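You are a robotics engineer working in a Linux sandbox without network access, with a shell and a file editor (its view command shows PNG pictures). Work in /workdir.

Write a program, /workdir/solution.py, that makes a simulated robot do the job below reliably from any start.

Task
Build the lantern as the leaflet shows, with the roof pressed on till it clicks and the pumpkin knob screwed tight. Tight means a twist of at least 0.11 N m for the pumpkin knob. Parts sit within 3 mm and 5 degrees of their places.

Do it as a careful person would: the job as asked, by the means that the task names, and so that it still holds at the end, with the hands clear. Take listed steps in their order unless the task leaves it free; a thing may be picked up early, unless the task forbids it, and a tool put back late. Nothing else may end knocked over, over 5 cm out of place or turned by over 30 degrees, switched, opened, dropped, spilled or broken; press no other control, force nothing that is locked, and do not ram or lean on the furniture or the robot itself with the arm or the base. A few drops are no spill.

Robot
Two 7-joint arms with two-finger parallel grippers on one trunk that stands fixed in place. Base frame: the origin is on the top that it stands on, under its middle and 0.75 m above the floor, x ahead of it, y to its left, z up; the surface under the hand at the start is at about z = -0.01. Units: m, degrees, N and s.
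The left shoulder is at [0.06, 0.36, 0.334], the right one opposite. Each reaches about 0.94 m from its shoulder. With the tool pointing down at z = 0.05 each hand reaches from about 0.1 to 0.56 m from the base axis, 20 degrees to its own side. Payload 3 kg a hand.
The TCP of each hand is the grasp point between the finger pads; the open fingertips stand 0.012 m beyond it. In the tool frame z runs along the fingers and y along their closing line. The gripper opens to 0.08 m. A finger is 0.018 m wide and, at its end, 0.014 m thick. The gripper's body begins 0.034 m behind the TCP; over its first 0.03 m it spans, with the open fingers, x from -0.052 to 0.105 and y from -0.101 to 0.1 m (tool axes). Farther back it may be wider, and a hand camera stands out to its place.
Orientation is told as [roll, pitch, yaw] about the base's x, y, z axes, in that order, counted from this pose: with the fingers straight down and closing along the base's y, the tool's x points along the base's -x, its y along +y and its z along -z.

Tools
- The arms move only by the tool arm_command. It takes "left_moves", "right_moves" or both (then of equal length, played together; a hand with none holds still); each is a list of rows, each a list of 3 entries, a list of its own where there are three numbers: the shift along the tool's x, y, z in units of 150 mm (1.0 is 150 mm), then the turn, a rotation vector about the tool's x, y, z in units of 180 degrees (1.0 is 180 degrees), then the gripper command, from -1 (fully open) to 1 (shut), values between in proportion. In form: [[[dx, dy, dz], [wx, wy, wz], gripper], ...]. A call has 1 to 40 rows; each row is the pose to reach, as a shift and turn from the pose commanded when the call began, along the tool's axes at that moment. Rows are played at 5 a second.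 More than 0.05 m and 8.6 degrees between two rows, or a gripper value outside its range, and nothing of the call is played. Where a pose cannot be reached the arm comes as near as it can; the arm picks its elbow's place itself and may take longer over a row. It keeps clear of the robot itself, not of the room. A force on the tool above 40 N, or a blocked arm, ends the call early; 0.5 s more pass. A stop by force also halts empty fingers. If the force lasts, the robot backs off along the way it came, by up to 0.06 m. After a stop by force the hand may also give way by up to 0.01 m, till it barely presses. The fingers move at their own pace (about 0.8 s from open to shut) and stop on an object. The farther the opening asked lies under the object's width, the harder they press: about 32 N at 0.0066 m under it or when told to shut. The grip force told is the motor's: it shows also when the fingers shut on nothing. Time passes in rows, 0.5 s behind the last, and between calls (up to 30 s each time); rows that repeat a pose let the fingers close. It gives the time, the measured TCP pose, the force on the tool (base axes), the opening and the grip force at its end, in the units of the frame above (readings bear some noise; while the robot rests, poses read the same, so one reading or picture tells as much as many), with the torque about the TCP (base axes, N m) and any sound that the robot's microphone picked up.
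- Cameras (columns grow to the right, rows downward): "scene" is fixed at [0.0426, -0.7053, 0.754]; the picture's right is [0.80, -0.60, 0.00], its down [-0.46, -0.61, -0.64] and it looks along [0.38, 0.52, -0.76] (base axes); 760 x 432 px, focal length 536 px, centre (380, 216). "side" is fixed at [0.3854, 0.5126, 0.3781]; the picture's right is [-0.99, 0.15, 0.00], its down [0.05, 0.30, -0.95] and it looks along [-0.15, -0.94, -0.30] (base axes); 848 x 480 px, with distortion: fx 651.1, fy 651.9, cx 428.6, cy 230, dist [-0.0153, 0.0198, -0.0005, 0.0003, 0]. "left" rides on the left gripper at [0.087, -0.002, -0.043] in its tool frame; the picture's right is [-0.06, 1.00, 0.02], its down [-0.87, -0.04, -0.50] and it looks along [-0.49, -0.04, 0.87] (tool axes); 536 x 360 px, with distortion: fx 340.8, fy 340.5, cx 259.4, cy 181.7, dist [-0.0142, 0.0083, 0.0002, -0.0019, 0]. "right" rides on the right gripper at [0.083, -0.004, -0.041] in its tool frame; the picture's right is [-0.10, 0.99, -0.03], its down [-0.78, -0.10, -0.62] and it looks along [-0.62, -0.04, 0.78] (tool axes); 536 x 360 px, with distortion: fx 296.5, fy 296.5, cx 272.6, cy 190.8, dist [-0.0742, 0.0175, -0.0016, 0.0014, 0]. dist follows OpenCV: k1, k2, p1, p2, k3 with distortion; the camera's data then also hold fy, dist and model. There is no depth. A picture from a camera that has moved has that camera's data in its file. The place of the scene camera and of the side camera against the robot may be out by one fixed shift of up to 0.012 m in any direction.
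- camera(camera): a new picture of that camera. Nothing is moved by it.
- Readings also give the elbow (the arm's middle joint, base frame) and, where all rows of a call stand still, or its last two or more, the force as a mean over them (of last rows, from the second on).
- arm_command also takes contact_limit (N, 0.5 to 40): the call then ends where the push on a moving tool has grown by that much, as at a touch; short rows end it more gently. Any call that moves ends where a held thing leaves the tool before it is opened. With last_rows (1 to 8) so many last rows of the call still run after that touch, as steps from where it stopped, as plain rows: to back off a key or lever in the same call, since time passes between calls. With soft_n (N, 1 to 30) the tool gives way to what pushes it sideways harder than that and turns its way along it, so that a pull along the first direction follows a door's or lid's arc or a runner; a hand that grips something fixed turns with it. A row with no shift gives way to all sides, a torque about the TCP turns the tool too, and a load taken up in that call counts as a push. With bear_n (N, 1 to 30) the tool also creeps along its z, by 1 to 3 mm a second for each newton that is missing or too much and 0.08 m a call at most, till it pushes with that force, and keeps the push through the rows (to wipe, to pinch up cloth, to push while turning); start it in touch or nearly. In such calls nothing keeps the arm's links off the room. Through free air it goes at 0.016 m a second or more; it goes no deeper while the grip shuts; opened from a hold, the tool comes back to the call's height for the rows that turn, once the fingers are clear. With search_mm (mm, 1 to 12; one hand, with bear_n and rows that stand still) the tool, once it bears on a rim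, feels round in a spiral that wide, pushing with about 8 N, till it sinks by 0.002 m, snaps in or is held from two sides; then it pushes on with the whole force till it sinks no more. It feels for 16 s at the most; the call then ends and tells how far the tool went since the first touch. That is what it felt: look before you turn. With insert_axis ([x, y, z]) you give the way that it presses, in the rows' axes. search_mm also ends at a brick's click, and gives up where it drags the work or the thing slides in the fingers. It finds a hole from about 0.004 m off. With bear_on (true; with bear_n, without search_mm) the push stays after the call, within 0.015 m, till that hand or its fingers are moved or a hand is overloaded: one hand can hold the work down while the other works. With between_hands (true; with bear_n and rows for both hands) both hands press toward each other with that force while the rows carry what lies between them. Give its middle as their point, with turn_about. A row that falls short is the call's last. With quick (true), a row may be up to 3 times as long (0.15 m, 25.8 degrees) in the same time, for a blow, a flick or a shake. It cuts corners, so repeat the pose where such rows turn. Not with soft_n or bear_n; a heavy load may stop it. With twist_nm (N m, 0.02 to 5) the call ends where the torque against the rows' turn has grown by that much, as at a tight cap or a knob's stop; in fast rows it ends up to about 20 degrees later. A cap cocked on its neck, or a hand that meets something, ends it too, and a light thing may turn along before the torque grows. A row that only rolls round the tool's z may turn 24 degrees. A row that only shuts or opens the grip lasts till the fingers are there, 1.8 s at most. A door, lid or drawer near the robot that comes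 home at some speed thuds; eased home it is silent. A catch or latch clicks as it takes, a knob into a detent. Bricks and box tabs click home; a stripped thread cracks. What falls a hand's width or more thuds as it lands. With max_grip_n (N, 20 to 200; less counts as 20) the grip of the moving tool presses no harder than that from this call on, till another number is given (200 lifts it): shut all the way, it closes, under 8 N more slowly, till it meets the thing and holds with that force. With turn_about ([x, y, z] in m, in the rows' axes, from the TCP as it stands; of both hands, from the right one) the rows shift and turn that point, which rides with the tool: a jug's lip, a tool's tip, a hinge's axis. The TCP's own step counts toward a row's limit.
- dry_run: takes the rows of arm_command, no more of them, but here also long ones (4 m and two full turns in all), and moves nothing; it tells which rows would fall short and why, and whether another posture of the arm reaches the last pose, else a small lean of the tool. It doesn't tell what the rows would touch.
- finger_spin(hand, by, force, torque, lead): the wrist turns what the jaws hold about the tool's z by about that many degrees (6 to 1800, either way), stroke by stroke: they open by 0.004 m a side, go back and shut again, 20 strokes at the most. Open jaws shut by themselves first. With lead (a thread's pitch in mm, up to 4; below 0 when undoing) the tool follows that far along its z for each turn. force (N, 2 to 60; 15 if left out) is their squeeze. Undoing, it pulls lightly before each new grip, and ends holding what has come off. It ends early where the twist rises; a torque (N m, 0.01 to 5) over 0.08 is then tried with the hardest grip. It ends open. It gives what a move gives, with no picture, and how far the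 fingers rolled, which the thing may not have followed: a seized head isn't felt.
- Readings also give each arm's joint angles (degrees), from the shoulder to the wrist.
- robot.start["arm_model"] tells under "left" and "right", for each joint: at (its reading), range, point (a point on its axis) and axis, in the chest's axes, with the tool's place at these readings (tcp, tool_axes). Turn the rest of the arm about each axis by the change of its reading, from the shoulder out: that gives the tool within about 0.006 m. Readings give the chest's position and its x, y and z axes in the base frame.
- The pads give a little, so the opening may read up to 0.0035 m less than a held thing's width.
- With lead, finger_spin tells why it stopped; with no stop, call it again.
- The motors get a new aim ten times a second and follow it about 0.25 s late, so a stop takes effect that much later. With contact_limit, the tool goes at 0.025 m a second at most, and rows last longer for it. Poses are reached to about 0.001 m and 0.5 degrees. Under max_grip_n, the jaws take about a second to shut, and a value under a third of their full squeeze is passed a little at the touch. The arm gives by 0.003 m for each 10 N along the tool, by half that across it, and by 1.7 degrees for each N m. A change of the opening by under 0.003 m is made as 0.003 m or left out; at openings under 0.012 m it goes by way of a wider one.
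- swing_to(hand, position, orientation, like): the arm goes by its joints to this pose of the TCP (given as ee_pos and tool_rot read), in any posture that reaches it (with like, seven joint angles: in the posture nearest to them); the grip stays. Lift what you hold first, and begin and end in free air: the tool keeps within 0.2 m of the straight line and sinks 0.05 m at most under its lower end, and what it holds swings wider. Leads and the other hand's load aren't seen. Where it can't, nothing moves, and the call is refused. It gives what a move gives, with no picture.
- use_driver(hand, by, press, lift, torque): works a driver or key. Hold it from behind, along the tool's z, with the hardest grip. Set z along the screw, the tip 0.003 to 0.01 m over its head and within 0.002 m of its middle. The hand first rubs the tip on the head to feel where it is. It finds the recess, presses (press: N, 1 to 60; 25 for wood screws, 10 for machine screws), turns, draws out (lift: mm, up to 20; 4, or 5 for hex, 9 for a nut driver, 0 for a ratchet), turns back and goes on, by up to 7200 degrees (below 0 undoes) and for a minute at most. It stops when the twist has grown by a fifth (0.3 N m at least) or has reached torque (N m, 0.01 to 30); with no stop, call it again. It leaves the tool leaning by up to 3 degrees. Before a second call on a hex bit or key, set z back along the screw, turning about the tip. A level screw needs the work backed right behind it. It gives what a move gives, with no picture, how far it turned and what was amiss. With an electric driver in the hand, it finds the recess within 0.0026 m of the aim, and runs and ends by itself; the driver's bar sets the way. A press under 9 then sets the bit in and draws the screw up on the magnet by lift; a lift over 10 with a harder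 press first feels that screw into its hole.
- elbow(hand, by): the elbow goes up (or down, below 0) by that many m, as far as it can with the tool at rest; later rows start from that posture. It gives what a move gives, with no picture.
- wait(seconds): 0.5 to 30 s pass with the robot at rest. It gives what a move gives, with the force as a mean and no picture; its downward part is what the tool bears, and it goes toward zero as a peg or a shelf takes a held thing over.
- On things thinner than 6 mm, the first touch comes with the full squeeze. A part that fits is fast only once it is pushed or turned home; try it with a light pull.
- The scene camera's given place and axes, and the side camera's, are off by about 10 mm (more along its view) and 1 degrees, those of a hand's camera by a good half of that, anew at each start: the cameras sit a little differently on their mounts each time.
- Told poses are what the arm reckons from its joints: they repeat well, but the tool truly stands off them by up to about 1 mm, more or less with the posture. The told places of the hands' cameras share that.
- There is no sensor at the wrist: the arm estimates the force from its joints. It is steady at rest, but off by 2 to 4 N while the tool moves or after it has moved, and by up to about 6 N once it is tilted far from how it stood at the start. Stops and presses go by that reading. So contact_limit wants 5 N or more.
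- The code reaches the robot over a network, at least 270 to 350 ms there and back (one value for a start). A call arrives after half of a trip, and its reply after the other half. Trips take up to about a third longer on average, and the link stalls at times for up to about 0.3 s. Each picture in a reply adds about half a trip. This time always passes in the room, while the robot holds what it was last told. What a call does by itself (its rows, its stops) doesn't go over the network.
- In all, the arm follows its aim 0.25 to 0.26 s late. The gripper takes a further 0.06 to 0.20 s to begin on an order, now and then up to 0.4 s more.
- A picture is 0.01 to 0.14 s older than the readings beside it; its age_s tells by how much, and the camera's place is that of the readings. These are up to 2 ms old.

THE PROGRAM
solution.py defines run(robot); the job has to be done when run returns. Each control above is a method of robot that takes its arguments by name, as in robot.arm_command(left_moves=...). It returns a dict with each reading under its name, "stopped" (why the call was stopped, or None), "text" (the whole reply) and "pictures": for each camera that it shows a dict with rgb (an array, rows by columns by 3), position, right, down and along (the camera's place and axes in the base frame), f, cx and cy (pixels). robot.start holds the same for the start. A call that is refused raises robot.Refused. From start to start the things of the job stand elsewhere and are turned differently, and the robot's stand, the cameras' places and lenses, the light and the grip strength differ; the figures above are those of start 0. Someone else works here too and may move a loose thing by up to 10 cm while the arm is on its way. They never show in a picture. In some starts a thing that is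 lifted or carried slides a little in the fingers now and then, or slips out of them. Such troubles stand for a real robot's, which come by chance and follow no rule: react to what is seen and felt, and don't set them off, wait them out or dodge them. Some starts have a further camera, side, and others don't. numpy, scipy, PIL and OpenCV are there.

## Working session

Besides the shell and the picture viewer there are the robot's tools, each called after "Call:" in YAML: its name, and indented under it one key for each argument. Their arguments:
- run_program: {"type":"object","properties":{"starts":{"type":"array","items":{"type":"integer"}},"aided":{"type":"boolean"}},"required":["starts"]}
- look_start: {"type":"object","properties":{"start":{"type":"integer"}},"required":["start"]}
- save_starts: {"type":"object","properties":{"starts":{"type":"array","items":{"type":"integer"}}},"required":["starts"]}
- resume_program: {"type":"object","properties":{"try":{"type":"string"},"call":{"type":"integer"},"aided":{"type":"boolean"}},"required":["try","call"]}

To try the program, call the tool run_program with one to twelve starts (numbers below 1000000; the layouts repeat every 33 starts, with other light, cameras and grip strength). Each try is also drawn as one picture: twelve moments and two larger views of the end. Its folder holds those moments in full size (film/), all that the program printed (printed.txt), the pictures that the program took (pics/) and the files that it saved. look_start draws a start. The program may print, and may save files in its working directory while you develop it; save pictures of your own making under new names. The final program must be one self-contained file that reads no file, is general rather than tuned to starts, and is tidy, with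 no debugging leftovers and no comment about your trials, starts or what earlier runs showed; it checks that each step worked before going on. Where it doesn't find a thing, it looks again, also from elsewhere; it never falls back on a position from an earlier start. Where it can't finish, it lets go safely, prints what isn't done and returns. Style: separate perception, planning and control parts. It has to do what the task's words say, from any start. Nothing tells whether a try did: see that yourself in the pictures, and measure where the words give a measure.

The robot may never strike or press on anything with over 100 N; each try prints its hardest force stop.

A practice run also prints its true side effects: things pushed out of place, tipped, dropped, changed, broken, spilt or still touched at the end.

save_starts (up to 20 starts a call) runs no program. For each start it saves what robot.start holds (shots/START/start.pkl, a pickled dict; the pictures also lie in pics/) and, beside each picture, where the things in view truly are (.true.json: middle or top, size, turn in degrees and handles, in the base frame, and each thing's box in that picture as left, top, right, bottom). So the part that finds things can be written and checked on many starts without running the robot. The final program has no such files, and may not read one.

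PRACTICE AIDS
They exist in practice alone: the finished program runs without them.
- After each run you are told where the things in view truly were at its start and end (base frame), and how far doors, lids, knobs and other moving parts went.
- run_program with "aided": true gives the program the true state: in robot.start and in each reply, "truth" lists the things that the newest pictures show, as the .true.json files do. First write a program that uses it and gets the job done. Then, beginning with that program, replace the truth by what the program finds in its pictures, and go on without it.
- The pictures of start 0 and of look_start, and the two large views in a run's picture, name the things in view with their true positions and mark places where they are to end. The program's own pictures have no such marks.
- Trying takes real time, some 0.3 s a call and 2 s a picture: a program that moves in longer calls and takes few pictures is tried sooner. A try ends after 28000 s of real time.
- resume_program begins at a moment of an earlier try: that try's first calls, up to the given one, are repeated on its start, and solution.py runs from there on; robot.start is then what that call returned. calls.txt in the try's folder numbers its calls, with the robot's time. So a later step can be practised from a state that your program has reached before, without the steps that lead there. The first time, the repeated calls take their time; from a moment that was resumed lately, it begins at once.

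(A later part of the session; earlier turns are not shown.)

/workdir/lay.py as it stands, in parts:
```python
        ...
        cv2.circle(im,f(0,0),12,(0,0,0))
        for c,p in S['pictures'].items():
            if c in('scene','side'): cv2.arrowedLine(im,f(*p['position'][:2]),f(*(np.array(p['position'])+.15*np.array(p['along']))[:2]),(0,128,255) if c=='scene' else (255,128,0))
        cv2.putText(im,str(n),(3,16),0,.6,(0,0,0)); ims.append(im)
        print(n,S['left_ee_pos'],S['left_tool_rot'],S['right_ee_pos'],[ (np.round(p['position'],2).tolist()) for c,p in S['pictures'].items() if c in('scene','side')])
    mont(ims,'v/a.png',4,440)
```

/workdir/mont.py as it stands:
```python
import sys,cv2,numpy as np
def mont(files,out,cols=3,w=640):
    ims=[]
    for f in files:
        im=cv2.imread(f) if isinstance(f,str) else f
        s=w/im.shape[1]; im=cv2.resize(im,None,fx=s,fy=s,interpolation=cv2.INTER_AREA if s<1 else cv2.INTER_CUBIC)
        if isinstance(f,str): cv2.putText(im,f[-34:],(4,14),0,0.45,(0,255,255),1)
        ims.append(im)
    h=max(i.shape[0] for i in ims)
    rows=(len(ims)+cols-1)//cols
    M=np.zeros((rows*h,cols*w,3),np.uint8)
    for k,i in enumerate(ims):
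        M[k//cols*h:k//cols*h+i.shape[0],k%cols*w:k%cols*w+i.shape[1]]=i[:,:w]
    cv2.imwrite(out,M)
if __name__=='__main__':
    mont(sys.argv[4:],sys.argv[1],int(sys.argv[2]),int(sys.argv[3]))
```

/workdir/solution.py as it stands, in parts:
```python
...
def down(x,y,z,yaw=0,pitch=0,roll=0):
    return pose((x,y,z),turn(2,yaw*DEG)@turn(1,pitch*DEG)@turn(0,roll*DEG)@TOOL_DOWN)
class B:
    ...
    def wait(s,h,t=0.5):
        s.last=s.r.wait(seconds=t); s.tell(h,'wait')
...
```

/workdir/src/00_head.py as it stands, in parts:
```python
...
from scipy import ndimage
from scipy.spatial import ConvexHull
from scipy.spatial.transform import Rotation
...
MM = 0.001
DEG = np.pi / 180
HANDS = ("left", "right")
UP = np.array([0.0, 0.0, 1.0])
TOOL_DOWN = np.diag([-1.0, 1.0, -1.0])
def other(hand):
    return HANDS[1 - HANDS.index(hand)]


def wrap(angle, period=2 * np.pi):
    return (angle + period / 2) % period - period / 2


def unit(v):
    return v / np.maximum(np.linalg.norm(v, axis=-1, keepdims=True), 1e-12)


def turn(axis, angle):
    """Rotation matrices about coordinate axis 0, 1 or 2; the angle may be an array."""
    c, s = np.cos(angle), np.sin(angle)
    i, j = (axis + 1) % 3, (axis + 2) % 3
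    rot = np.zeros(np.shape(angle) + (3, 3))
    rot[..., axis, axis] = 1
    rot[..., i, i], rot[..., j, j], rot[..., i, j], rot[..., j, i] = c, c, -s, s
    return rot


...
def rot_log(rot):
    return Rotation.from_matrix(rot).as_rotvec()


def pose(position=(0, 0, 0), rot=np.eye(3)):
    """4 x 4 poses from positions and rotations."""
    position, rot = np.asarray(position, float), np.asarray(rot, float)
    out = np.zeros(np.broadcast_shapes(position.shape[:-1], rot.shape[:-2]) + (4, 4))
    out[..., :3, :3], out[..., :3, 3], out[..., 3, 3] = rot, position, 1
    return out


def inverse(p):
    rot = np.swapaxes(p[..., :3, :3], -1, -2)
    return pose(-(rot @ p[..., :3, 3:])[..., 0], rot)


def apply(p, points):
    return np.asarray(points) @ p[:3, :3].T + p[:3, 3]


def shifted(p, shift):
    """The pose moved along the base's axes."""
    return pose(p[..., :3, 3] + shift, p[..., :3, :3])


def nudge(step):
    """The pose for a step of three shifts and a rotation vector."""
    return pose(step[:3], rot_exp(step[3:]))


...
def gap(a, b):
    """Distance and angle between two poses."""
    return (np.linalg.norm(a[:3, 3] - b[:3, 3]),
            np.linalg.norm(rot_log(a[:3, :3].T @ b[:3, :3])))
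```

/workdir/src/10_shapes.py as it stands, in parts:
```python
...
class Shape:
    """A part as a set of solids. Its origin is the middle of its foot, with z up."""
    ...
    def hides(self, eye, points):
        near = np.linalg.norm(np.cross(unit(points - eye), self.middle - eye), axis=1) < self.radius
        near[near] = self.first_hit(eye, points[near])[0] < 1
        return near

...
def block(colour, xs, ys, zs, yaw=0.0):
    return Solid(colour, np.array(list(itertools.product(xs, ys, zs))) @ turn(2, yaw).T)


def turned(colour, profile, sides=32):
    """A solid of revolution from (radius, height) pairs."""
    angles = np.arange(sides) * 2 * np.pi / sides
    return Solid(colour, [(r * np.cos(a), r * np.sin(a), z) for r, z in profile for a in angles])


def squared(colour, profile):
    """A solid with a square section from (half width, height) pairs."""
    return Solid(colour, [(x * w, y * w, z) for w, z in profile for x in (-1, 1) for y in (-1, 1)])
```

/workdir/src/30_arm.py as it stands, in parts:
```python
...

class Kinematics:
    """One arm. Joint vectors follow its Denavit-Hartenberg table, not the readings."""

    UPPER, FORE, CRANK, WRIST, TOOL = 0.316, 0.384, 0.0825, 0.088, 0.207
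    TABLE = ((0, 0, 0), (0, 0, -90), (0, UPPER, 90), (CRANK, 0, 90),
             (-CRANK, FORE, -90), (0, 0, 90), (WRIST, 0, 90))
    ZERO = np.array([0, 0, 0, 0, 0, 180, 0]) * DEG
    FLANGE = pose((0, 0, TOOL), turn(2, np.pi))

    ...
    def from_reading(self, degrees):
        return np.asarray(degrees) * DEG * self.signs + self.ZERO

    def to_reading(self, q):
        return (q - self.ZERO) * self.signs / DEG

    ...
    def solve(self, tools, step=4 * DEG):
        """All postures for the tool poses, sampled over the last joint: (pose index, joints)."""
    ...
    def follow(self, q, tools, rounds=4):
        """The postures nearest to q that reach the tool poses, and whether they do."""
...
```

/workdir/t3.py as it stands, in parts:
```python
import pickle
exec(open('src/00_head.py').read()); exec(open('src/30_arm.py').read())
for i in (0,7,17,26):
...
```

View /workdir/v/a.jpg

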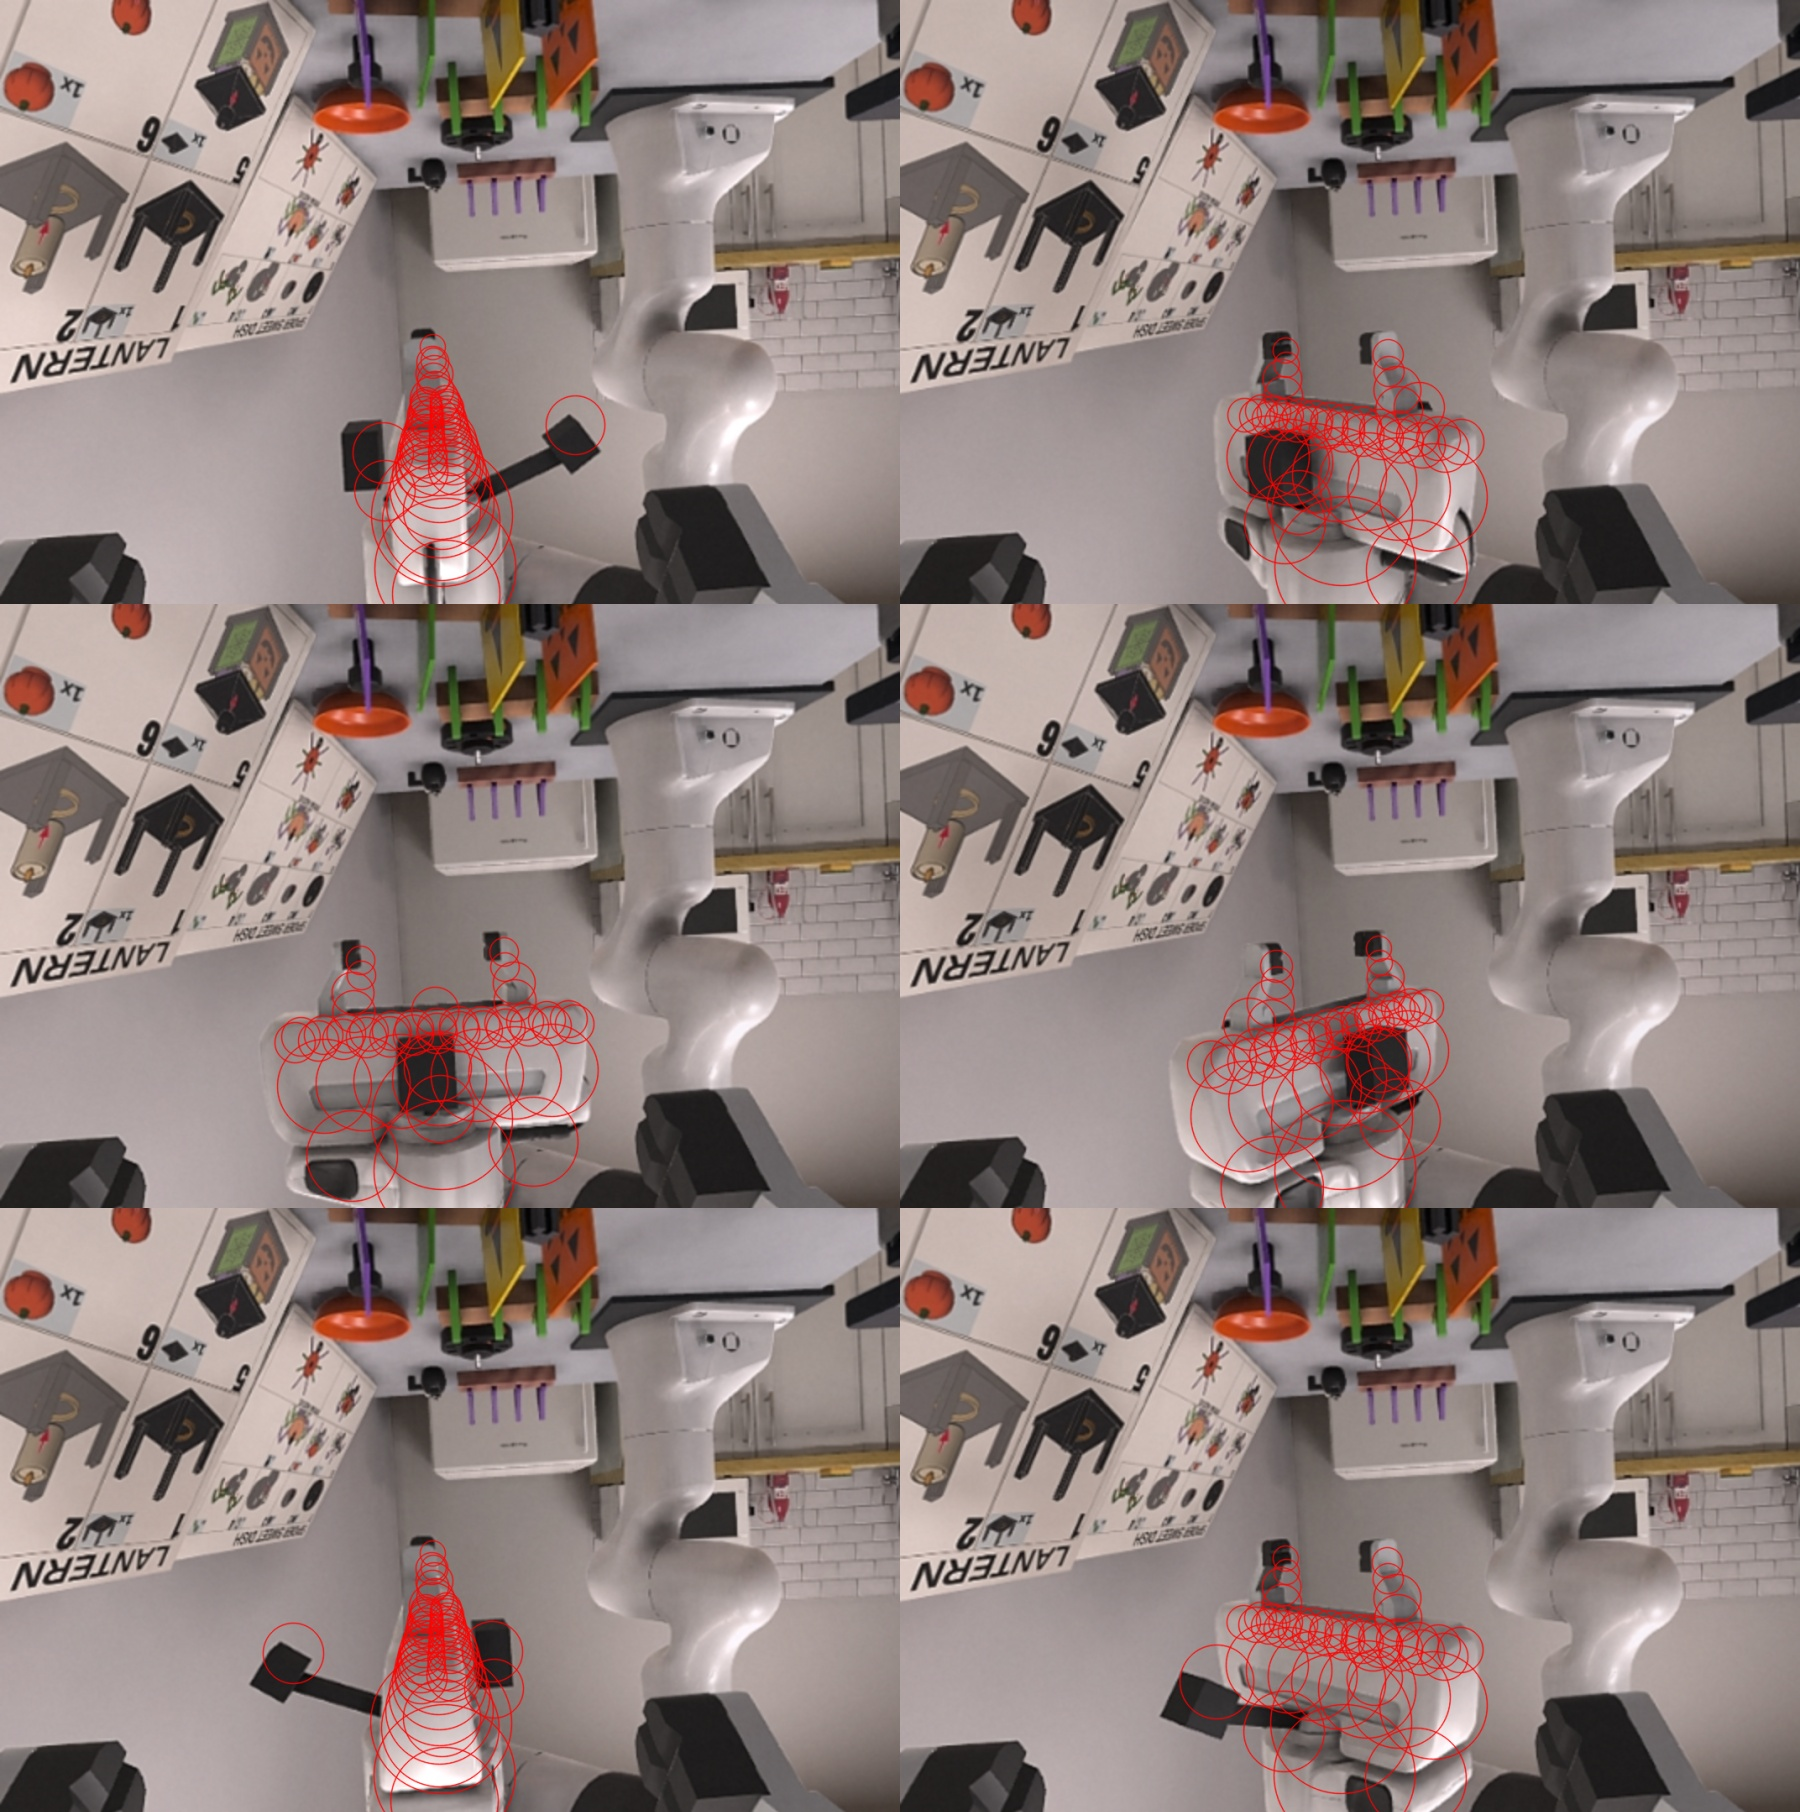

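```bash
cd /workdir && python3 - <<'E'
import re
s=open('src/00_head.py').read()
s=s.replace("from scipy.spatial import ConvexHull","from scipy.spatial import ConvexHull, cKDTree")
s=s.replace('''def turn(axis, angle):''','''def ramp(x, zero, one):
    return np.clip((x - zero) / (one - zero), 0, 1)


def turn(axis, angle):''')
open('src/00_head.py','w').write(s)
k=open('src/30_arm.py').read()
k=k[k.index('class Kinematics'):]
open('src/14_kinematics.py','w').write(k.rstrip('\n')+'\n\n\n')
E
mkdir -p old && mv src/30_arm.py src/20_view.py old/ && mv t?.py dims.py old/
cat > src/12_parts.py <<'E'
BLACK, STEEL, ORANGE, YELLOW, GREEN, PURPLE, CREAM, GOLD, WOOD = range(9)
FLOOR, RING_TOP, POST_TOP, SLOT, ROOF_SEAT = 0.014, 0.0205, 0.092, 0.048, 0.085
BOSS_TOP, STUD_TOP = 0.0534, 0.062
PANE_HALF, PANE_TOP = 0.0445, 0.077
HOLDER_SLOTS = [pose((0, y, 0.007)) for y in (-0.069, -0.023, 0.023, 0.069)]

# In the leaflet's order, which also runs clockwise round the frame as seen from above.
PANES = {"yellow pane": YELLOW, "purple pane": PURPLE, "green pane": GREEN, "orange pane": ORANGE}


def frame_shape():
    solids = [squared(BLACK, [(0.058, 0), (0.058, FLOOR - MM), (0.057, FLOOR)]),
              turned(GOLD, [(0.0235, RING_TOP - 0.3 * MM), (0.0235, RING_TOP)], 48),
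              turned(BLACK, [(0.0195, RING_TOP), (0.0195, RING_TOP + 0.01 * MM)], 48)]
    post, height = (0.045, 0.055), (FLOOR, POST_TOP - 0.3 * MM)
    for yaw in np.arange(4) * np.pi / 2:
        solids.append(block(BLACK, post, post, height, yaw))
        for rib in ((0.0415, 0.046), (0.05, 0.055)):
            solids.append(block(BLACK, (0.0415, 0.045), rib, height, yaw))
            solids.append(block(BLACK, rib, (0.0415, 0.045), height, yaw))
    return Shape(*solids)


SHAPES = {
    "frame": frame_shape(),
    "holder": Shape(block(WOOD, (-0.04, 0.04), (-0.088, 0.088), (0, 0.018))),
    "roof": Shape(squared(BLACK, [(0.061, 0), (0.061, 0.0095), (0.02, 0.033)]),
                  turned(BLACK, [(0.0176, 0.033), (0.0176, BOSS_TOP)]),
                  turned(STEEL, [(0.0025, BOSS_TOP), (0.0025, STUD_TOP)], 16)),
    "candle": Shape(turned(CREAM, [(0.019, 0), (0.019, 0.055)], 48),
                    turned(GOLD, [(0.002, 0.053), (0.0045, 0.06), (0.0007, 0.071)], 12)),
    "knob": Shape(turned(ORANGE, [(0.0157 * np.cos(a), 0.013 + 0.012 * np.sin(a))
                                  for a in np.linspace(-1.2, 1.2, 9)], 24),
                  turned(ORANGE, [(0.0098, 0), (0.0098, 0.006)], 24),
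                  turned(GREEN, [(0.0026, 0.022), (0.0021, 0.029)], 12)),
    **{name: Shape(block(colour, (-PANE_HALF, PANE_HALF), (-0.0015, 0.0015), (0, PANE_TOP)))
       for name, colour in PANES.items()},
}


E
cat > src/15_robot.py <<'E'
def beads(start, end, radius, count):
    """A row of balls (x, y, z, radius)."""
    return np.column_stack([np.linspace(start, end, count), np.full(count, radius)])


def carried(poses, balls):
    """The balls as they lie under each of the poses."""
    centres = balls[:, :3] @ np.swapaxes(poses[..., :3, :3], -1, -2) + poses[..., None, :3, 3]
    return np.concatenate([centres, np.broadcast_to(balls[:, 3:], centres.shape[:-1] + (1,))], -1)


def between(first, second):
    """The least gap between two sets of balls."""
    a, b = first[..., :3], np.swapaxes(second[..., :3], -1, -2)
    squares = (a * a).sum(-1)[..., None] + (b * b).sum(-2)[..., None, :] - 2 * a @ b
    return (np.sqrt(squares.clip(0)) - first[..., 3:] - second[..., None, :, 3]).min((-1, -2))


def ball_depth(balls, eye, directions):
    """How far the rays run from the eye before they meet a ball (inf: never)."""
    centres = balls[:, :3] - eye
    along = directions @ centres.T
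    inside = balls[:, 3] ** 2 - (centres ** 2).sum(1) + along ** 2
    entry = along - np.sqrt(inside.clip(0))
    return np.where((inside > 0) & (entry > 0.01), entry, np.inf).min(-1)


def tool_pose(reading, hand):
    rot = Rotation.from_euler("xyz", reading[hand + "_tool_rot"], degrees=True).as_matrix()
    return pose(reading[hand + "_ee_pos"], rot @ TOOL_DOWN)


def camera_pose(picture):
    axes = np.stack([picture["right"], picture["down"], picture["along"]], axis=1)
    return pose(picture["position"], Rotation.from_matrix(axes).as_matrix())


MAST = np.vstack([beads((0, 0, 0.015), (0, 0, 0.075), 0.06, 3),
                  beads((0.04, 0, 0.11), (-0.08, 0, 0.11), 0.042, 4),
                  beads((0, 0, 0.12), (-0.25, 0, 0.9), 0.04, 18),
                  beads((-0.24, -0.04, 0.97), (-0.24, 0.04, 0.97), 0.1, 2)])


class Arm(Kinematics):
    """An arm with its body as balls."""

    LINKS = [np.vstack(rows) for rows in (
        [beads((0, -0.075, 0), (0, -0.02, 0), 0.06, 2)],
        [beads((0, 0, 0.02), (0, 0, 0.075), 0.06, 2), beads((0, -0.07, 0.03), (0, -0.18, 0), 0.062, 3)],
        [beads((0, 0, -0.1), (0.04, 0.03, -0.04), 0.06, 2), beads((0.082, 0.02, 0), (0.082, 0.06, 0), 0.056, 2)],
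        [beads((0, 0, 0.02), (0, 0, 0.06), 0.056, 2), beads((-0.05, 0.04, 0.025), (-0.082, 0.1, 0), 0.06, 2)],
        [beads((0, 0, -0.22), (0, 0.035, -0.18), 0.056, 2), beads((0, 0.075, -0.14), (0, 0.09, -0.05), 0.04, 3),
         beads((0, 0.04, 0), (0, 0.08, 0), 0.053, 2)],
        [beads((0, 0, 0.008), (0.045, 0, 0), 0.053, 2), beads((0.088, 0.035, 0), (0.088, -0.015, 0), 0.05, 2)])]
    FOOT = np.vstack([beads((0, 0, -0.22), (0, 0, -0.04), 0.062, 6), beads((0, 0, -0.3), (0, 0, -0.26), 0.072, 2),
                      beads((-0.09, 0, -0.3), (-0.04, 0, -0.3), 0.082, 2)])
    HAND = np.vstack([beads((-0.008, -0.09, -0.046), (-0.008, 0.09, -0.046), 0.013, 13),
                      beads((0.008, -0.09, -0.046), (0.008, 0.09, -0.046), 0.013, 13),
                      beads((0, -0.078, -0.078), (0, 0.078, -0.078), 0.031, 7),
                      beads((0, 0, -0.105), (0, 0, -0.14), 0.047, 2),
                      beads((0, 0.045, -0.127), (0, 0.068, -0.125), 0.027, 2),
                      beads((-0.038, 0, -0.054), (-0.038, 0, -0.074), 0.021, 2)])
    ROUGH_HAND = np.vstack([beads((0, -0.06, -0.07), (0, 0.06, -0.07), 0.052, 3),
                            beads((0, -0.03, -0.01), (0, 0.03, -0.01), 0.028, 2),
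                            beads((0.05, 0, -0.07), (0.095, 0, -0.055), 0.028, 2),
                            beads((0, 0, -0.13), (0, 0.04, -0.125), 0.05, 2)])

    def __init__(self, hand, start):
        super().__init__(hand, start)
        self.outward = np.sign(self.shoulder[1])
        self.bracket = inverse(tool_pose(start, hand)) @ camera_pose(start["pictures"][hand])
        camera = apply(self.bracket, (0, 0, -0.015))
        self.hand = np.vstack([self.HAND, beads((0.04, 0, -0.08), camera, 0.012, 4), beads(camera, camera, 0.022, 1)])
        self.foot = carried(pose(self.shoulder), self.FOOT)

    def gripper(self, opening):
        """The balls of the hand and its fingers, in the tool's frame."""
        tip, root = opening / 2 + 0.007, opening / 2 + 0.013
        return np.vstack([self.hand] + [rows for side in (-1, 1) for rows in (
            beads((0, side * tip, 0.003), (0, side * tip, -0.007), 0.0095, 2),
            beads((0, side * root, -0.018), (0, side * root, -0.03), 0.014, 2))])

    def balls(self, q, hand=ROUGH_HAND):
        """The balls of the moving links from the shoulder out, then those given for the hand."""
        frames = self.frames(q)
        return np.concatenate([carried(frames[..., i, :, :], balls) for i, balls in enumerate(self.LINKS)]
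                              + [carried(frames[..., 7, :, :], hand)], axis=-2)


E
cat > src/20_view.py <<'E'
# ======================================================================================
# PERCEPTION
# ======================================================================================

# colour: (hue, hue tolerance, least saturation, most saturation)
HUES = {ORANGE: (19, 13, 0.62, 2), YELLOW: (47, 13, 0.55, 2), GREEN: (100, 32, 0.38, 2),
        PURPLE: (275, 32, 0.33, 2), CREAM: (45, 25, 0.13, 0.5), GOLD: (42, 22, 0.45, 2),
        WOOD: (27, 15, 0.33, 0.85)}
GAMMA = 2.2


def likeness(colour, rgb):
    """How much each value, balanced on the table top, looks like the colour: from 0 to 1."""
    hsv = cv2.cvtColor(np.asarray(rgb, np.float32).reshape(1, -1, 3), cv2.COLOR_RGB2HSV)
    hue, saturation, value = np.moveaxis(hsv.reshape(rgb.shape), -1, 0)
    if colour == BLACK:
        return ramp(value, 0.9, 0.45) * ramp(saturation * value, 0.2, 0.1)
    if colour == STEEL:
        return ramp(value, 0.35, 0.9) * ramp(saturation, 0.35, 0.2)
    middle, tolerance, least, most = HUES[colour]
    return (ramp(abs(wrap(hue - middle, 360)), 1.25 * tolerance, 0.75 * tolerance)
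            * ramp(saturation, 0.7 * least, 1.2 * least)
            * ramp(saturation, 1.15 * most, 0.9 * most) * ramp(value, 0.1, 0.22))


def likenesses(colours, rgb):
    """The same with one colour for each row."""
    like = np.zeros(rgb.shape[:-1])
    for colour in np.unique(colours):
        like[colours == colour] = likeness(colour, rgb[colours == colour])
    return like


def sample(image, pixels, how=cv2.INTER_LINEAR):
    """The image's values at an array of (column, row) pairs."""
    flat = np.asarray(pixels, np.float32).reshape(-1, 2)
    grid = np.pad(flat, ((0, -len(flat) % 256 or 256), (0, 0))).reshape(-1, 256, 2)
    values = cv2.remap(image, grid, None, how, borderMode=cv2.BORDER_REPLICATE)
    return values.reshape((-1,) + image.shape[2:])[:len(flat)].reshape(pixels.shape[:-1] + image.shape[2:])


class View:
    """A picture of a hand's camera, undistorted and balanced so that the table top is (1, 1, 1)."""

    COARSE = 4

    def __init__(self, picture, hand, stance, tool, robot_balls):
        told = camera_pose(picture)
        self.hand, self.stance, self.bracket = hand, stance, inverse(tool) @ told
        self.lens = np.array([[picture["f"], 0, picture["cx"] - 0.5],
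                              [0, picture.get("fy", picture["f"]), picture["cy"] - 0.5], [0, 0, 1]])
        self.height, self.width = picture["rgb"].shape[:2]
        maps = cv2.initUndistortRectifyMap(self.lens, np.asarray(picture.get("dist", np.zeros(5)), float),
                                           None, self.lens, (self.width, self.height), cv2.CV_32FC1)
        raw = cv2.remap(np.asarray(picture["rgb"], np.uint8), *maps, cv2.INTER_CUBIC,
                        borderMode=cv2.BORDER_REPLICATE)
        pixels = self.grid(self.COARSE)
        self.robot_depth = ball_depth(robot_balls, told[:3, 3], unit(self.rays(told, pixels))).astype(np.float32)
        white = self._table_colour(sample(cv2.blur(raw, (3, 3)), pixels).astype(np.float32),
                                   self.on_level(told, pixels, 0.0))
        self.light = cv2.GaussianBlur((raw / white) ** GAMMA, (0, 0), 0.6)

    def _table_colour(self, colours, spots):
        top = colours.max(-1)
        grey = (np.ptp(colours, axis=-1) < 0.3 * top) & (top > 0.55 * np.percentile(top, 80))
        table = (grey & np.isinf(self.robot_depth)
                 & (abs(spots[..., 0] - 0.22) < 0.2) & (abs(spots[..., 1]) < 0.9))
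        chosen = next(m for m in (table, grey, top >= 0) if m.sum() > 300)
        return np.median(colours[chosen], axis=0).clip(10)

    def grid(self, step):
        return np.stack(np.meshgrid(np.arange(0, self.width, step), np.arange(0, self.height, step)), -1)

    def colours(self, pixels):
        return sample(self.light, pixels) ** (1 / GAMMA)

    def project(self, camera, points):
        """Pixels of the points, and whether they lie in the picture with no robot in the way."""
        local = (points - camera[:3, 3]) @ camera[:3, :3]
        pixels = local[..., :2] / np.maximum(local[..., 2:], 0.01) * np.diag(self.lens)[:2] + self.lens[:2, 2]
        free = sample(self.robot_depth, pixels / self.COARSE, cv2.INTER_NEAREST) > np.linalg.norm(local, axis=-1)
        return pixels, (free & (local[..., 2] > 0.02) & (pixels > 3).all(-1)
                        & (pixels < (self.width - 4, self.height - 4)).all(-1))

    def rays(self, camera, pixels):
        plane = (pixels - self.lens[:2, 2]) / np.diag(self.lens)[:2]
        return plane @ camera[:3, :2].T + camera[:3, 2]

    def on_level(self, camera, pixels, z):
        rays = self.rays(camera, pixels)
        return camera[:3, 3] + rays * (z - camera[2, 3]) / np.minimum(rays[..., 2:], -0.01)

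    def borders(self, pixels, normals, colours, reach):
        """Looks along each normal for the border of the colour inside: (offset, confidence)."""
        steps = np.arange(-reach - 3, reach + 3.1, 0.5)
        line = pixels[:, None] + steps[:, None] * normals[:, None]
        across = (normals[:, ::-1] * (1.2, -1.2))[:, None]
        profile = sample(self.light, np.stack([line - across, line, line + across])).mean(0)
        like = likenesses(colours, profile ** (1 / GAMMA))
        slope = np.linalg.norm(profile[:, 6:-4] - profile[:, 4:-6], axis=2)
        before, here, after = slope[:, :-2], slope[:, 1:-1], slope[:, 2:]
        faint = 0.01 + 0.1 * np.linalg.norm(profile[:, 6:-6], axis=2)
        contrast = np.maximum(like[:, 1:-11], like[:, 3:-9]) - np.minimum(like[:, 9:-3], like[:, 11:-1])
        strength = ramp(contrast, 0.05, 0.5) * here / (here + faint) * ((here >= before) & (here > after))
        best = (strength * np.exp(-0.7 * (steps[6:-6] / reach) ** 2)).argmax(1)
        before, here, after, strength = (x[np.arange(len(best)), best] for x in (before, here, after, strength))
        fine = 0.25 * (after - before) / np.maximum(2 * here - before - after, 1e-6)
        return steps[6:-6][best] + fine.clip(-0.5, 0.5), strength


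E
cat > src/22_belief.py <<'E'
def spread(x, y, z, roll=0.0, pitch=0.0, yaw=0.0):
    """The doubt about a pose in its own axes, from millimetres and degrees."""
    return np.array([x * MM, y * MM, z * MM, roll * DEG, pitch * DEG, yaw * DEG])


class Belief:
    """Uncertain poses, each given in its parent's frame, with their joint covariance.

    Its nodes are the table, the parts, each hand's camera mount (named as the hand)
    and the stances: where a tool truly stood when a picture was taken.
    """

    def __init__(self, poses=(), parents=(), cov=np.zeros((0, 0))):
        self.poses, self.parents, self.cov = dict(poses), dict(parents), cov.copy()

    def copy(self):
        return Belief(self.poses, self.parents, self.cov)

    def parts(self):
        return [node for node in self.poses if node in SHAPES]

    def rows(self, node):
        return 6 * list(self.poses).index(node) + np.arange(6)

    def put(self, node, parent, local, doubt):
        if node in self.poses:
            self.drop(node)
        self.poses[node], self.parents[node] = local, parent
        self.cov = np.pad(self.cov, (0, 6))
        self.loosen(node, doubt)

    def drop(self, node):
        rows = self.rows(node)
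        self.cov = np.delete(np.delete(self.cov, rows, 0), rows, 1)
        del self.poses[node], self.parents[node]

    def loosen(self, node, doubt):
        rows = self.rows(node)
        self.cov[rows, rows] += doubt ** 2

    def inherit(self, node, source, share):
        """Lets a share of the source's error be part of the node's error too."""
        self.cov[self.rows(node)] += share * self.cov[self.rows(source)]
        self.cov[:, self.rows(node)] += share * self.cov[:, self.rows(source)]

    def chain(self, node):
        return [] if node is None else self.chain(self.parents[node]) + [node]

    def place(self, node):
        parent = self.parents[node]
        return self.poses[node] if parent is None else self.place(parent) @ self.poses[node]

    def camera(self, view):
        return self.poses[view.stance] @ view.bracket @ self.poses[view.hand]


def visible_outline(belief, view, name, spacing=4):
    """A part's colour borders as the view should show them, in the part's frame."""
    shape, place, camera = SHAPES[name], belief.place(name), belief.camera(view)
    eye = apply(inverse(place), camera[:3, 3])
    pixel = np.linalg.norm(eye - shape.middle) / view.lens[0, 0]
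    points, outward, colours = shape.outline(eye, spacing * pixel, 1.5 * pixel)
    shown = view.project(camera, apply(place, points))[1]
    for cover in belief.parts():
        if cover != name and shown.any():
            relative = inverse(belief.place(cover)) @ place
            beside = points[shown] + 1.5 * pixel * outward[shown]
            shown[shown] = ~(SHAPES[cover].hides(apply(relative, eye), apply(relative, points[shown]))
                             | SHAPES[cover].hides(apply(relative, eye), apply(relative, beside)))
    return points[shown], outward[shown], colours[shown]


def in_view(belief, view, name):
    shape = SHAPES[name]
    corners = np.array(list(itertools.product(*zip(shape.low, shape.middle, shape.high))))
    return view.project(belief.camera(view), apply(belief.place(name), corners))[1].mean()


def edge_terms(belief, view, name, outline, reach):
    """Misfit in pixels, confidence, and the misfit's slope along the state, for each border point."""
    place, camera = belief.place(name), belief.camera(view)
    points, outward = apply(place, outline[0]), outline[1] @ place[:3, :3].T
    seen, normal = apply(inverse(camera), points), (outward @ camera[:3, :3])[:, :2]
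    misfit, confidence = view.borders(view.project(camera, points)[0], unit(normal), outline[2], reach)
    slopes = np.zeros((len(points), len(belief.cov)))
    movers = [(node, belief.place(node), 1) for node in belief.chain(name)]
    for node, frame, sign in movers + [(view.stance, belief.poses[view.stance], -1), (view.hand, camera, -1)]:
        along = outward @ frame[:3, :3]
        slopes[:, belief.rows(node)] += sign * np.hstack([along, np.cross(apply(inverse(frame), points), along)])
    return misfit, confidence, slopes * (view.lens[0, 0] / seen[:, 2] / np.linalg.norm(normal, axis=1))[:, None]


def fit(prior, views, names, reaches=(8, 5, 3, 2, 2)):
    """Moves the belief until the parts' outlines lie on the edges in the views.

    Returns the new belief and, for each part, an array with a row for each view:
    the number of border points that were confirmed and the number that were looked for.
    """
    belief, size = prior.copy(), len(prior.cov)
    step = np.zeros(size)
    for count, reach in enumerate(reaches):
        if count in (0, len(reaches) - 2):
            outlines = {(k, name): visible_outline(belief, view, name)
                        for k, view in enumerate(views) for name in names if in_view(belief, view, name)}
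        stiffness, pull = np.zeros((size, size)), np.zeros(size)
        tally = {name: np.zeros((len(views), 2)) for name in names}
        for (k, name), outline in outlines.items():
            if len(outline[0]):
                misfit, confidence, slopes = edge_terms(belief, views[k], name, outline, reach)
                tally[name][k] = ((confidence > 0.15) & (abs(misfit) < 1.2)).sum(), len(misfit)
                weight = confidence / (1 + (4 * misfit / reach) ** 2)
                if belief.parents[name] == "table":
                    weight[outline[0][:, 2] < MM] *= 0.2  # the contact shadow blurs a part's foot
                weight /= 0.5 + weight.sum() / 80  # errors along one outline are not independent
                stiffness += slopes.T @ (slopes * weight[:, None])
                pull += slopes.T @ (weight * misfit)
        belief.cov = np.linalg.solve(np.eye(size) + prior.cov @ stiffness, prior.cov)
        step = belief.cov @ (pull + stiffness @ step)
        belief.poses = {node: local @ nudge(move)
                        for (node, local), move in zip(prior.poses.items(), step.reshape(-1, 6))}
    belief.cov = (belief.cov + belief.cov.T) / 2
    return belief, tally


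def support(counts):
    """The share of an outline that was confirmed; a handful of points counts for little."""
    confirmed, sought = np.reshape(counts, (-1, 2)).sum(0)
    return confirmed / (sought + 5)


E
cat > src/30_space.py <<'E'
# ======================================================================================
# PLANNING
# ======================================================================================

def crowding(room, least, plenty):
    """A cost that is 0 with plenty of room, 1 with the least, and infinite below that."""
    return np.where(room < least, np.inf, ramp(room, plenty, least) ** 2)


def best_of_each(index, cost, count):
    """Positions of the cheapest finite entries for each value of the index."""
    order = np.lexsort((cost, index))
    rank = np.arange(len(order)) - np.searchsorted(index[order], index[order])
    return order[(rank < count) & np.isfinite(cost[order])]


def joint_steps(start, end, step=3 * DEG):
    return np.linspace(start, end, int(abs(end - start).max() / step) + 2)


class Space:
    """Where one arm can go, with the given balls on its tool, among points and fixed balls."""

    PLENTY = 0.04

    def __init__(self, arm, tool_balls, points, level, fixed_balls):
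        self.arm, self.tool_balls, self.level, self.fixed = arm, tool_balls, level, fixed_balls
        self.tree = cKDTree(points, balanced_tree=False)
        self.top = points[:, 2].max(initial=level)

    def room(self, balls):
        """The least gap between each set of balls and the table with the things on it."""
        gaps = np.minimum(balls[..., 2] - balls[..., 3] - self.level, self.PLENTY)
        low = balls[..., 2] - balls[..., 3] < self.top + self.PLENTY
        for chosen in (low & (balls[..., 3] < 0.025), low & (balls[..., 3] >= 0.025)):
            if chosen.any():
                near = balls[chosen]
                distance = self.tree.query(near[:, :3], eps=0.02,
                                           distance_upper_bound=near[:, 3].max() + self.PLENTY)[0]
                gaps[chosen] = np.minimum(gaps[chosen], distance - near[:, 3])
        return gaps.min(-1)

    def hand_room(self, tools):
        return self.room(carried(tools, self.tool_balls))

    def arm_room(self, q):
        """The gap between the links and everything else, and between the hand and the robot."""
        balls = self.arm.balls(q)
        shoulder, forearm, links = balls[..., :7, :], balls[..., 20:, :], balls[..., 7:26, :]
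        return np.min([self.room(links), between(balls[..., 7:, :], self.fixed), between(forearm, shoulder),
                       between(balls[..., 15:, :], self.arm.foot),
                       TABLE_END - (balls[..., 0] + balls[..., 3]).max(-1)], axis=0)

    def awkwardness(self, q, roll=0.0):
        """The cost of a posture by itself; the last joint is to have that much roll to spare."""
        margins = np.minimum(q - self.arm.low, self.arm.high - q)
        margins[..., 6] -= roll
        return (crowding(margins, 3 * DEG, 20 * DEG).sum(-1) + crowding(-q[..., 3], 33 * DEG, 60 * DEG)
                + 0.25 * (q[..., 2] ** 2 + q[..., 4] ** 2))

    def reach(self, tracks, roll=0.0):
        """The cost of each track of tool poses, and the postures along it."""
        crowded = 2 * crowding(self.hand_room(tracks).min(1), 0.003, 0.025)
        live = np.flatnonzero(np.isfinite(crowded))
        index, q = self.arm.solve(tracks[live, -1])
        index, cost = live[index], self.awkwardness(q, roll)
        postures = np.repeat(q[:, None], tracks.shape[1], axis=1)
        for k in reversed(range(tracks.shape[1])):
            kept = best_of_each(index, cost, 24 if k == tracks.shape[1] - 1 else 6)
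            index, cost, postures = index[kept], cost[kept], postures[kept]
            q, reached = self.arm.follow(postures[:, k], tracks[index, k])
            here = self.awkwardness(q, roll) + crowding(self.arm_room(q), 0.012, self.PLENTY)
            postures[:, :k + 1], cost = q[:, None], np.maximum(cost, np.where(reached, here, np.inf))
        kept = best_of_each(index, cost, 1)
        costs, best = np.full(len(tracks), np.inf), np.zeros(tracks.shape[:2] + (7,))
        costs[index[kept]], best[index[kept]] = cost[kept], postures[kept]
        return costs + crowded, best

    def swing_room(self, q):
        return np.minimum(self.arm_room(q), self.hand_room(self.arm.tool(q)))

    def route(self, start, goal, rng):
        """Postures to swing through, ending with the goal; None where no way is found."""
        ends = np.array([start, goal])
        end_rooms = self.swing_room(ends) - 0.002

        def clear(q):
            away = np.linalg.norm(q[:, None] - ends, axis=2)
            return self.swing_room(q) >= np.minimum((end_rooms + 0.03 * away).min(1), 0.025)

        def joined(a, b):
            q = joint_steps(a, b)
            return clear(q[len(q) // 8::len(q) // 4 + 1]).all() and clear(q).all()

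        if joined(start, goal):
            return [goal]
        low, high = self.arm.low + 10 * DEG, self.arm.high - 10 * DEG
        high[3] = -45 * DEG
        outbound, inbound = [], []
        for scatter in (10, 15, 20, 25, 30, 40, 50, 60):
            stops = start + rng.random((60, 1)) * (goal - start) + rng.normal(0, scatter * DEG, (60, 7))
            stops = stops.clip(low, high)
            stops = stops[clear(stops)]
            for stop in sorted(stops, key=lambda q: np.linalg.norm(q - ends, axis=1).sum()):
                leaves, arrives = joined(start, stop), joined(stop, goal)
                if leaves and arrives:
                    return [stop, goal]
                pairs = [(stop, q) for q in inbound[-8:]] * leaves + [(q, stop) for q in outbound[-8:]] * arrives
                for pair in pairs:
                    if joined(*pair):
                        return [*pair, goal]
                outbound += [stop] * leaves
                inbound += [stop] * arrives
        return None


def looking(eyes, target, downs):
    """Camera poses at the eyes that face the target, with the picture's down as near as can be to downs."""
    along = unit(target - eyes)
    right = unit(np.cross(downs, along))
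    return pose(eyes, np.stack([right, np.cross(along, right), along], axis=-1))


def survey_poses(arm):
    """Tool poses on a zigzag round the arm's foot, from the middle outward, looking down."""
    bearings = arm.outward * np.linspace(-75, 100, 13) * DEG
    radial = turn(2, bearings)[:, :, 0]
    outer = (np.arange(len(bearings)) % 2)[:, None]
    foot = arm.shoulder * (1, 1, 0)
    cameras = looking(foot + (0.3 + 0.12 * outer) * radial + 0.48 * UP, foot + (0.3 + 0.2 * outer) * radial, radial)
    return cameras @ inverse(arm.bracket)


E
sed -i 's/return clear(q\[len(q) \/\/ 8::len(q) \/\/ 4 + 1\]).all() and clear(q).all()/return bool(clear(q[len(q) \/\/ 8::len(q) \/\/ 4 + 1]).all() and clear(q).all())/' src/30_space.py
sed -i 's/^TOOL_DOWN = .*/&\nTABLE_END = 0.76  # the arms stay on this side of the wall behind the table\nTALLEST = 0.28  # no thing on the table is higher/' src/00_head.py
cat > src/40_rig.py <<'E'
# ======================================================================================
# CONTROL
# ======================================================================================

class Setback(Exception):
    """A step did not work out; another attempt may."""


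class Rig:
    """The robot's calls, in poses and metres."""

    def __init__(self, robot):
        self.robot, self.reading = robot, robot.start
        self.arms = {hand: Arm(hand, robot.start) for hand in HANDS}
        self.aim = {hand: self.tool(hand) for hand in HANDS}
        self.opening = {hand: self.width(hand) for hand in HANDS}

    def tool(self, hand):
        return tool_pose(self.reading, hand)

    def joints(self, hand):
        return self.arms[hand].from_reading(self.reading[hand + "_joint angles"])

    def width(self, hand):
        return self.reading[hand + "_gripper_width"]

    def force(self, hand):
        return np.array(self.reading[hand + "_contact_force"])

    def twist(self, hand):
        return self.reading[hand + "_torque"][2]

    def balls(self):
        return np.vstack([MAST] + [rows for hand, arm in self.arms.items()
                                   for rows in (arm.foot, arm.balls(self.joints(hand), arm.gripper(self.width(hand))))])

    def rest(self, seconds=0.5):
        self.reading = self.robot.wait(seconds=seconds)

    def picture(self, hand):
        return self.robot.camera(camera=hand)["pictures"][hand]

    def go(self, hand, *poses, step=0.02, hold=2, **options):
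        """Moves the tool in straight lines through the poses. Returns why it stopped early, if it did."""
        here, rows = self.aim[hand], []
        axes, grip = self.tool(hand)[:3, :3], float(np.clip(1 - self.opening[hand] / 0.04, -1, 1))
        last = np.zeros(6)
        for target in poses:
            move = np.append((target[:3, 3] - here[:3, 3]) @ axes, rot_log(here[:3, :3].T @ target[:3, :3]))
            count = max(np.linalg.norm((move - last)[:3]) / step, np.linalg.norm((move - last)[3:]) / (8 * DEG))
            rows += list(np.linspace(last, move, int(count) + 2)[1:])
            last = move
        rows = [[(row[:3] / 0.15).tolist(), (row[3:] / np.pi).tolist(), grip] for row in rows + [last] * hold]
        try:
            self.reading = self.robot.arm_command(**{hand + "_moves": rows}, **options)
        except self.robot.Refused as refusal:
            raise Setback(f"a move was refused: {refusal}") from None
        stopped = self.reading["stopped"] or next((key for key in self.reading if "out of reach" in key), None)
        self.aim[hand] = self.tool(hand) if stopped else poses[-1]
        return stopped

    def grip(self, hand, opening):
        self.opening[hand] = opening
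        self.go(hand, self.aim[hand])

    def swing(self, hand, goal):
        """Moves the joints straight to the posture, in pieces short enough for the robot to accept."""
        arm, start = self.arms[hand], self.joints(hand)
        for q in np.linspace(start, goal, int(abs(goal - start)[:6].max() / (70 * DEG)) + 2)[1:]:
            tool = arm.tool(q)
            angles = Rotation.from_matrix(tool[:3, :3] @ TOOL_DOWN).as_euler("xyz", degrees=True)
            try:
                self.reading = self.robot.swing_to(hand=hand, position=tool[:3, 3].tolist(),
                                                   orientation=angles.tolist(), like=arm.to_reading(q).tolist())
            except self.robot.Refused as refusal:
                raise Setback(f"a swing was refused: {refusal}") from None
            if self.reading["stopped"] or gap(self.tool(hand), tool)[0] > 0.02:
                self.aim[hand] = self.tool(hand)
                raise Setback(f"a swing fell short: {self.reading['stopped']}")
            self.aim[hand] = tool


E
cat > exp/dev.py <<'E'


import pickle, time, traceback
np.set_printoptions(suppress=True,linewidth=220,precision=4)
class Spy:
    def __init__(s,r):
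        s.r=r; s.start=r.start; s.Refused=r.Refused; s.log=[('start',{},r.start)]; s.t0=time.process_time(); s.truth=r.start.get('truth')
    def __getattr__(s,n):
        def f(**k):
            try: r=getattr(s.r,n)(**k)
            except s.r.Refused as e:
                s.log.append((n,k,str(e))); print('  #',n,'REFUSED',str(e)[:300]); raise
            s.log.append((n,k,r)); h=k.get('hand') or k.get('camera') or ('left' if 'left_moves' in k else 'right' if 'right_moves' in k else None)
            if r.get('truth'): s.truth=r['truth']
            extra={a:b for a,b in r.items() if not a.startswith(('left_','right_','chest')) and a not in('text','pictures','truth','time','stops so far') and b}
            if n=='camera': print('  #%d'%(len(s.log)-1),n,h,'cpu %.0f'%(time.process_time()-s.t0))
            elif n=='dry_run': print('  #%d'%(len(s.log)-1),n,h,extra)
            elif h: print('  #%d'%(len(s.log)-1),n,h,r['time'],r[h+'_ee_pos'],r[h+'_tool_rot'],'q',np.round(r[h+'_joint angles']).astype(int),('dq %.0f'%abs(np.subtract(k['like'],r[h+'_joint angles'])).max() if 'like' in k else ''),'F',r[h+'_contact_force'],r[h+'_torque'][2],'g',r[h+'_gripper_width'],r[h+'_gripper_force'],extra or '')
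            elif extra: print('  #%d'%(len(s.log)-1),n,extra)
            return r
        return f
_run=run
def run(robot):
    global SPY
    SPY=Spy(robot)
    try: _run(SPY)
    except Exception: print('CRASH',traceback.format_exc())
    finally:
        for n,k,r in SPY.log:
            if isinstance(r,dict):
                for p in (r.get('pictures') or {}).values():
                    if p['rgb'].ndim==3: p['rgb']=cv2.imencode('.png',p['rgb'])[1].ravel()
        pickle.dump(SPY.log,open('log.pkl','wb')); print(' '*4000)
E
cat > exp/s1.py <<'E'
def run(robot):
    rig=Rig(robot); rng=np.random.default_rng(0)
    for h in HANDS:
        T=rig.tool(h); rig.go(h,shifted(T,UP*max(0.0,0.42-T[2,3])),step=.03,hold=0)
    def space(h):
        o=other(h); return Space(rig.arms[h],rig.arms[h].gripper(.08),np.zeros((0,3)),TALLEST,np.vstack([MAST,rig.arms[o].foot,rig.arms[o].balls(rig.joints(o))]))
    def travel(h,q):
        for s in space(h).route(rig.joints(h),q,rng): rig.swing(h,s)
    c,Q=space('left').reach(survey_poses(rig.arms['left'])[:,None]); travel('left',Q[-1,0])
    for h,d in(('right',1),('left',-1)):
        c,Q=space(h).reach(survey_poses(rig.arms[h])[::d,None]); print(c)
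        for q in Q[np.isfinite(c),0]:
            travel(h,q); rig.rest(); rig.picture(h)
E
cat > mk <<'E'
#!/bin/bash
# mk [extra files]: builds solution.py from src plus extras
cd /workdir; cat src/*.py "$@" > solution.py; python3 -m py_compile solution.py
E
chmod +x mk; ./mk exp/s1.py exp/dev.py
cat > lib.py <<'E'
import os; os.environ['OMP_NUM_THREADS']='1'; os.environ['OPENBLAS_NUM_THREADS']='1'
import glob,pickle,sys,time
for f in sorted(glob.glob('/workdir/src/*.py')): exec(compile(open(f).read(),f,'exec'))
from mont import mont
from lay import truth
np.set_printoptions(suppress=True,linewidth=220,precision=4)
def load(run):
    L=pickle.load(open(glob.glob(f'/workdir/runs/{int(run):03d}_*')[0]+'/log.pkl','rb'))
    for n,k,r in L:
        if isinstance(r,dict):
            for p in (r.get('pictures') or {}).values():
                if p['rgb'].ndim==1: p['rgb']=cv2.imdecode(p['rgb'],1)
    return L
def startno(run): return int(glob.glob(f'/workdir/runs/{int(run):03d}_*')[0].split('start')[1])
E
python3 - <<'E'
from lib import *
for n in (0,1,26):
    S=pickle.load(open(f'shots/{n}/start.pkl','rb'))
    for h in HANDS:
        a=Arm(h,S); t=time.time()
        c,Q=Space(a,a.gripper(.08),np.zeros((0,3)),TALLEST,MAST).reach(survey_poses(a)[:,None]); print(c.round(2),time.time()-t); print(a.to_reading(Q[[0,1,12],0]).round())
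E
```

```text
[0.   0.55 0.   0.52 0.   0.52 0.   0.52 0.   0.54 0.   0.54 0.  ] 0.017107009887695312
[[  67.  -17.    7.  124.   -0.  102.    1.]
 [ -42.  -42.   79.  102.   30.  105.  -27.]
 [-108.  -17.    7.  124.   -0.  102.    1.]]
[0.01 0.08 0.01 0.08 0.01 0.08 0.01 0.08 0.01 0.08 0.01 0.08 0.01] 0.009351730346679688
[[ 86. -13.  -8. 122.  -1. 110.  -3.]
 [ 31.   5.  32. 100.  -3. 105.  -3.]
 [-89. -13.  -8. 122.  -1. 110.  -3.]]
[0.01 0.06 0.01 0.06 0.01 0.06 0.01 0.06 0.01 0.06 0.01 0.06 0.01] 0.009667396545410156
[[ 83. -13.  -8. 122.   2. 109.   1.]
 [ 33.   5.  28. 101.   2. 104.   1.]
 [-92. -13.  -8. 122.   2. 109.   1.]]
[0.   0.07 0.   0.07 0.   0.07 0.   0.07 0.   0.07 0.   0.07 0.  ] 0.008831977844238281
[[  69.  -14.    4.  124.    0.  103.    5.]
 [  90.    3.  -31.  103.    1.   98.    5.]
 [-106.  -14.    4.  124.    0.  103.    5.]]
[0. 0. 0. 0. 0. 0. 0. 0. 0. 0. 0. 0. 0.] 0.009979248046875
[[  74.  -13.   -1.  123.   -1.  109.    5.]
 [  61.    4.   -2.  101.   -1.  104.    5.]
 [-101.  -13.   -1.  123.   -1.  109.    5.]]
[0.   0.06 0.   0.06 0.   0.06 0.   0.06 0.   0.06 0.   0.06 0.  ] 0.008935689926147461
[[ 83. -14.  -6. 122.  -5. 108.   1.]
 [ 33.   3.  29. 101.  -5. 103.   1.]
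 [-92. -14.  -6. 122.  -5. 108.   1.]]
```

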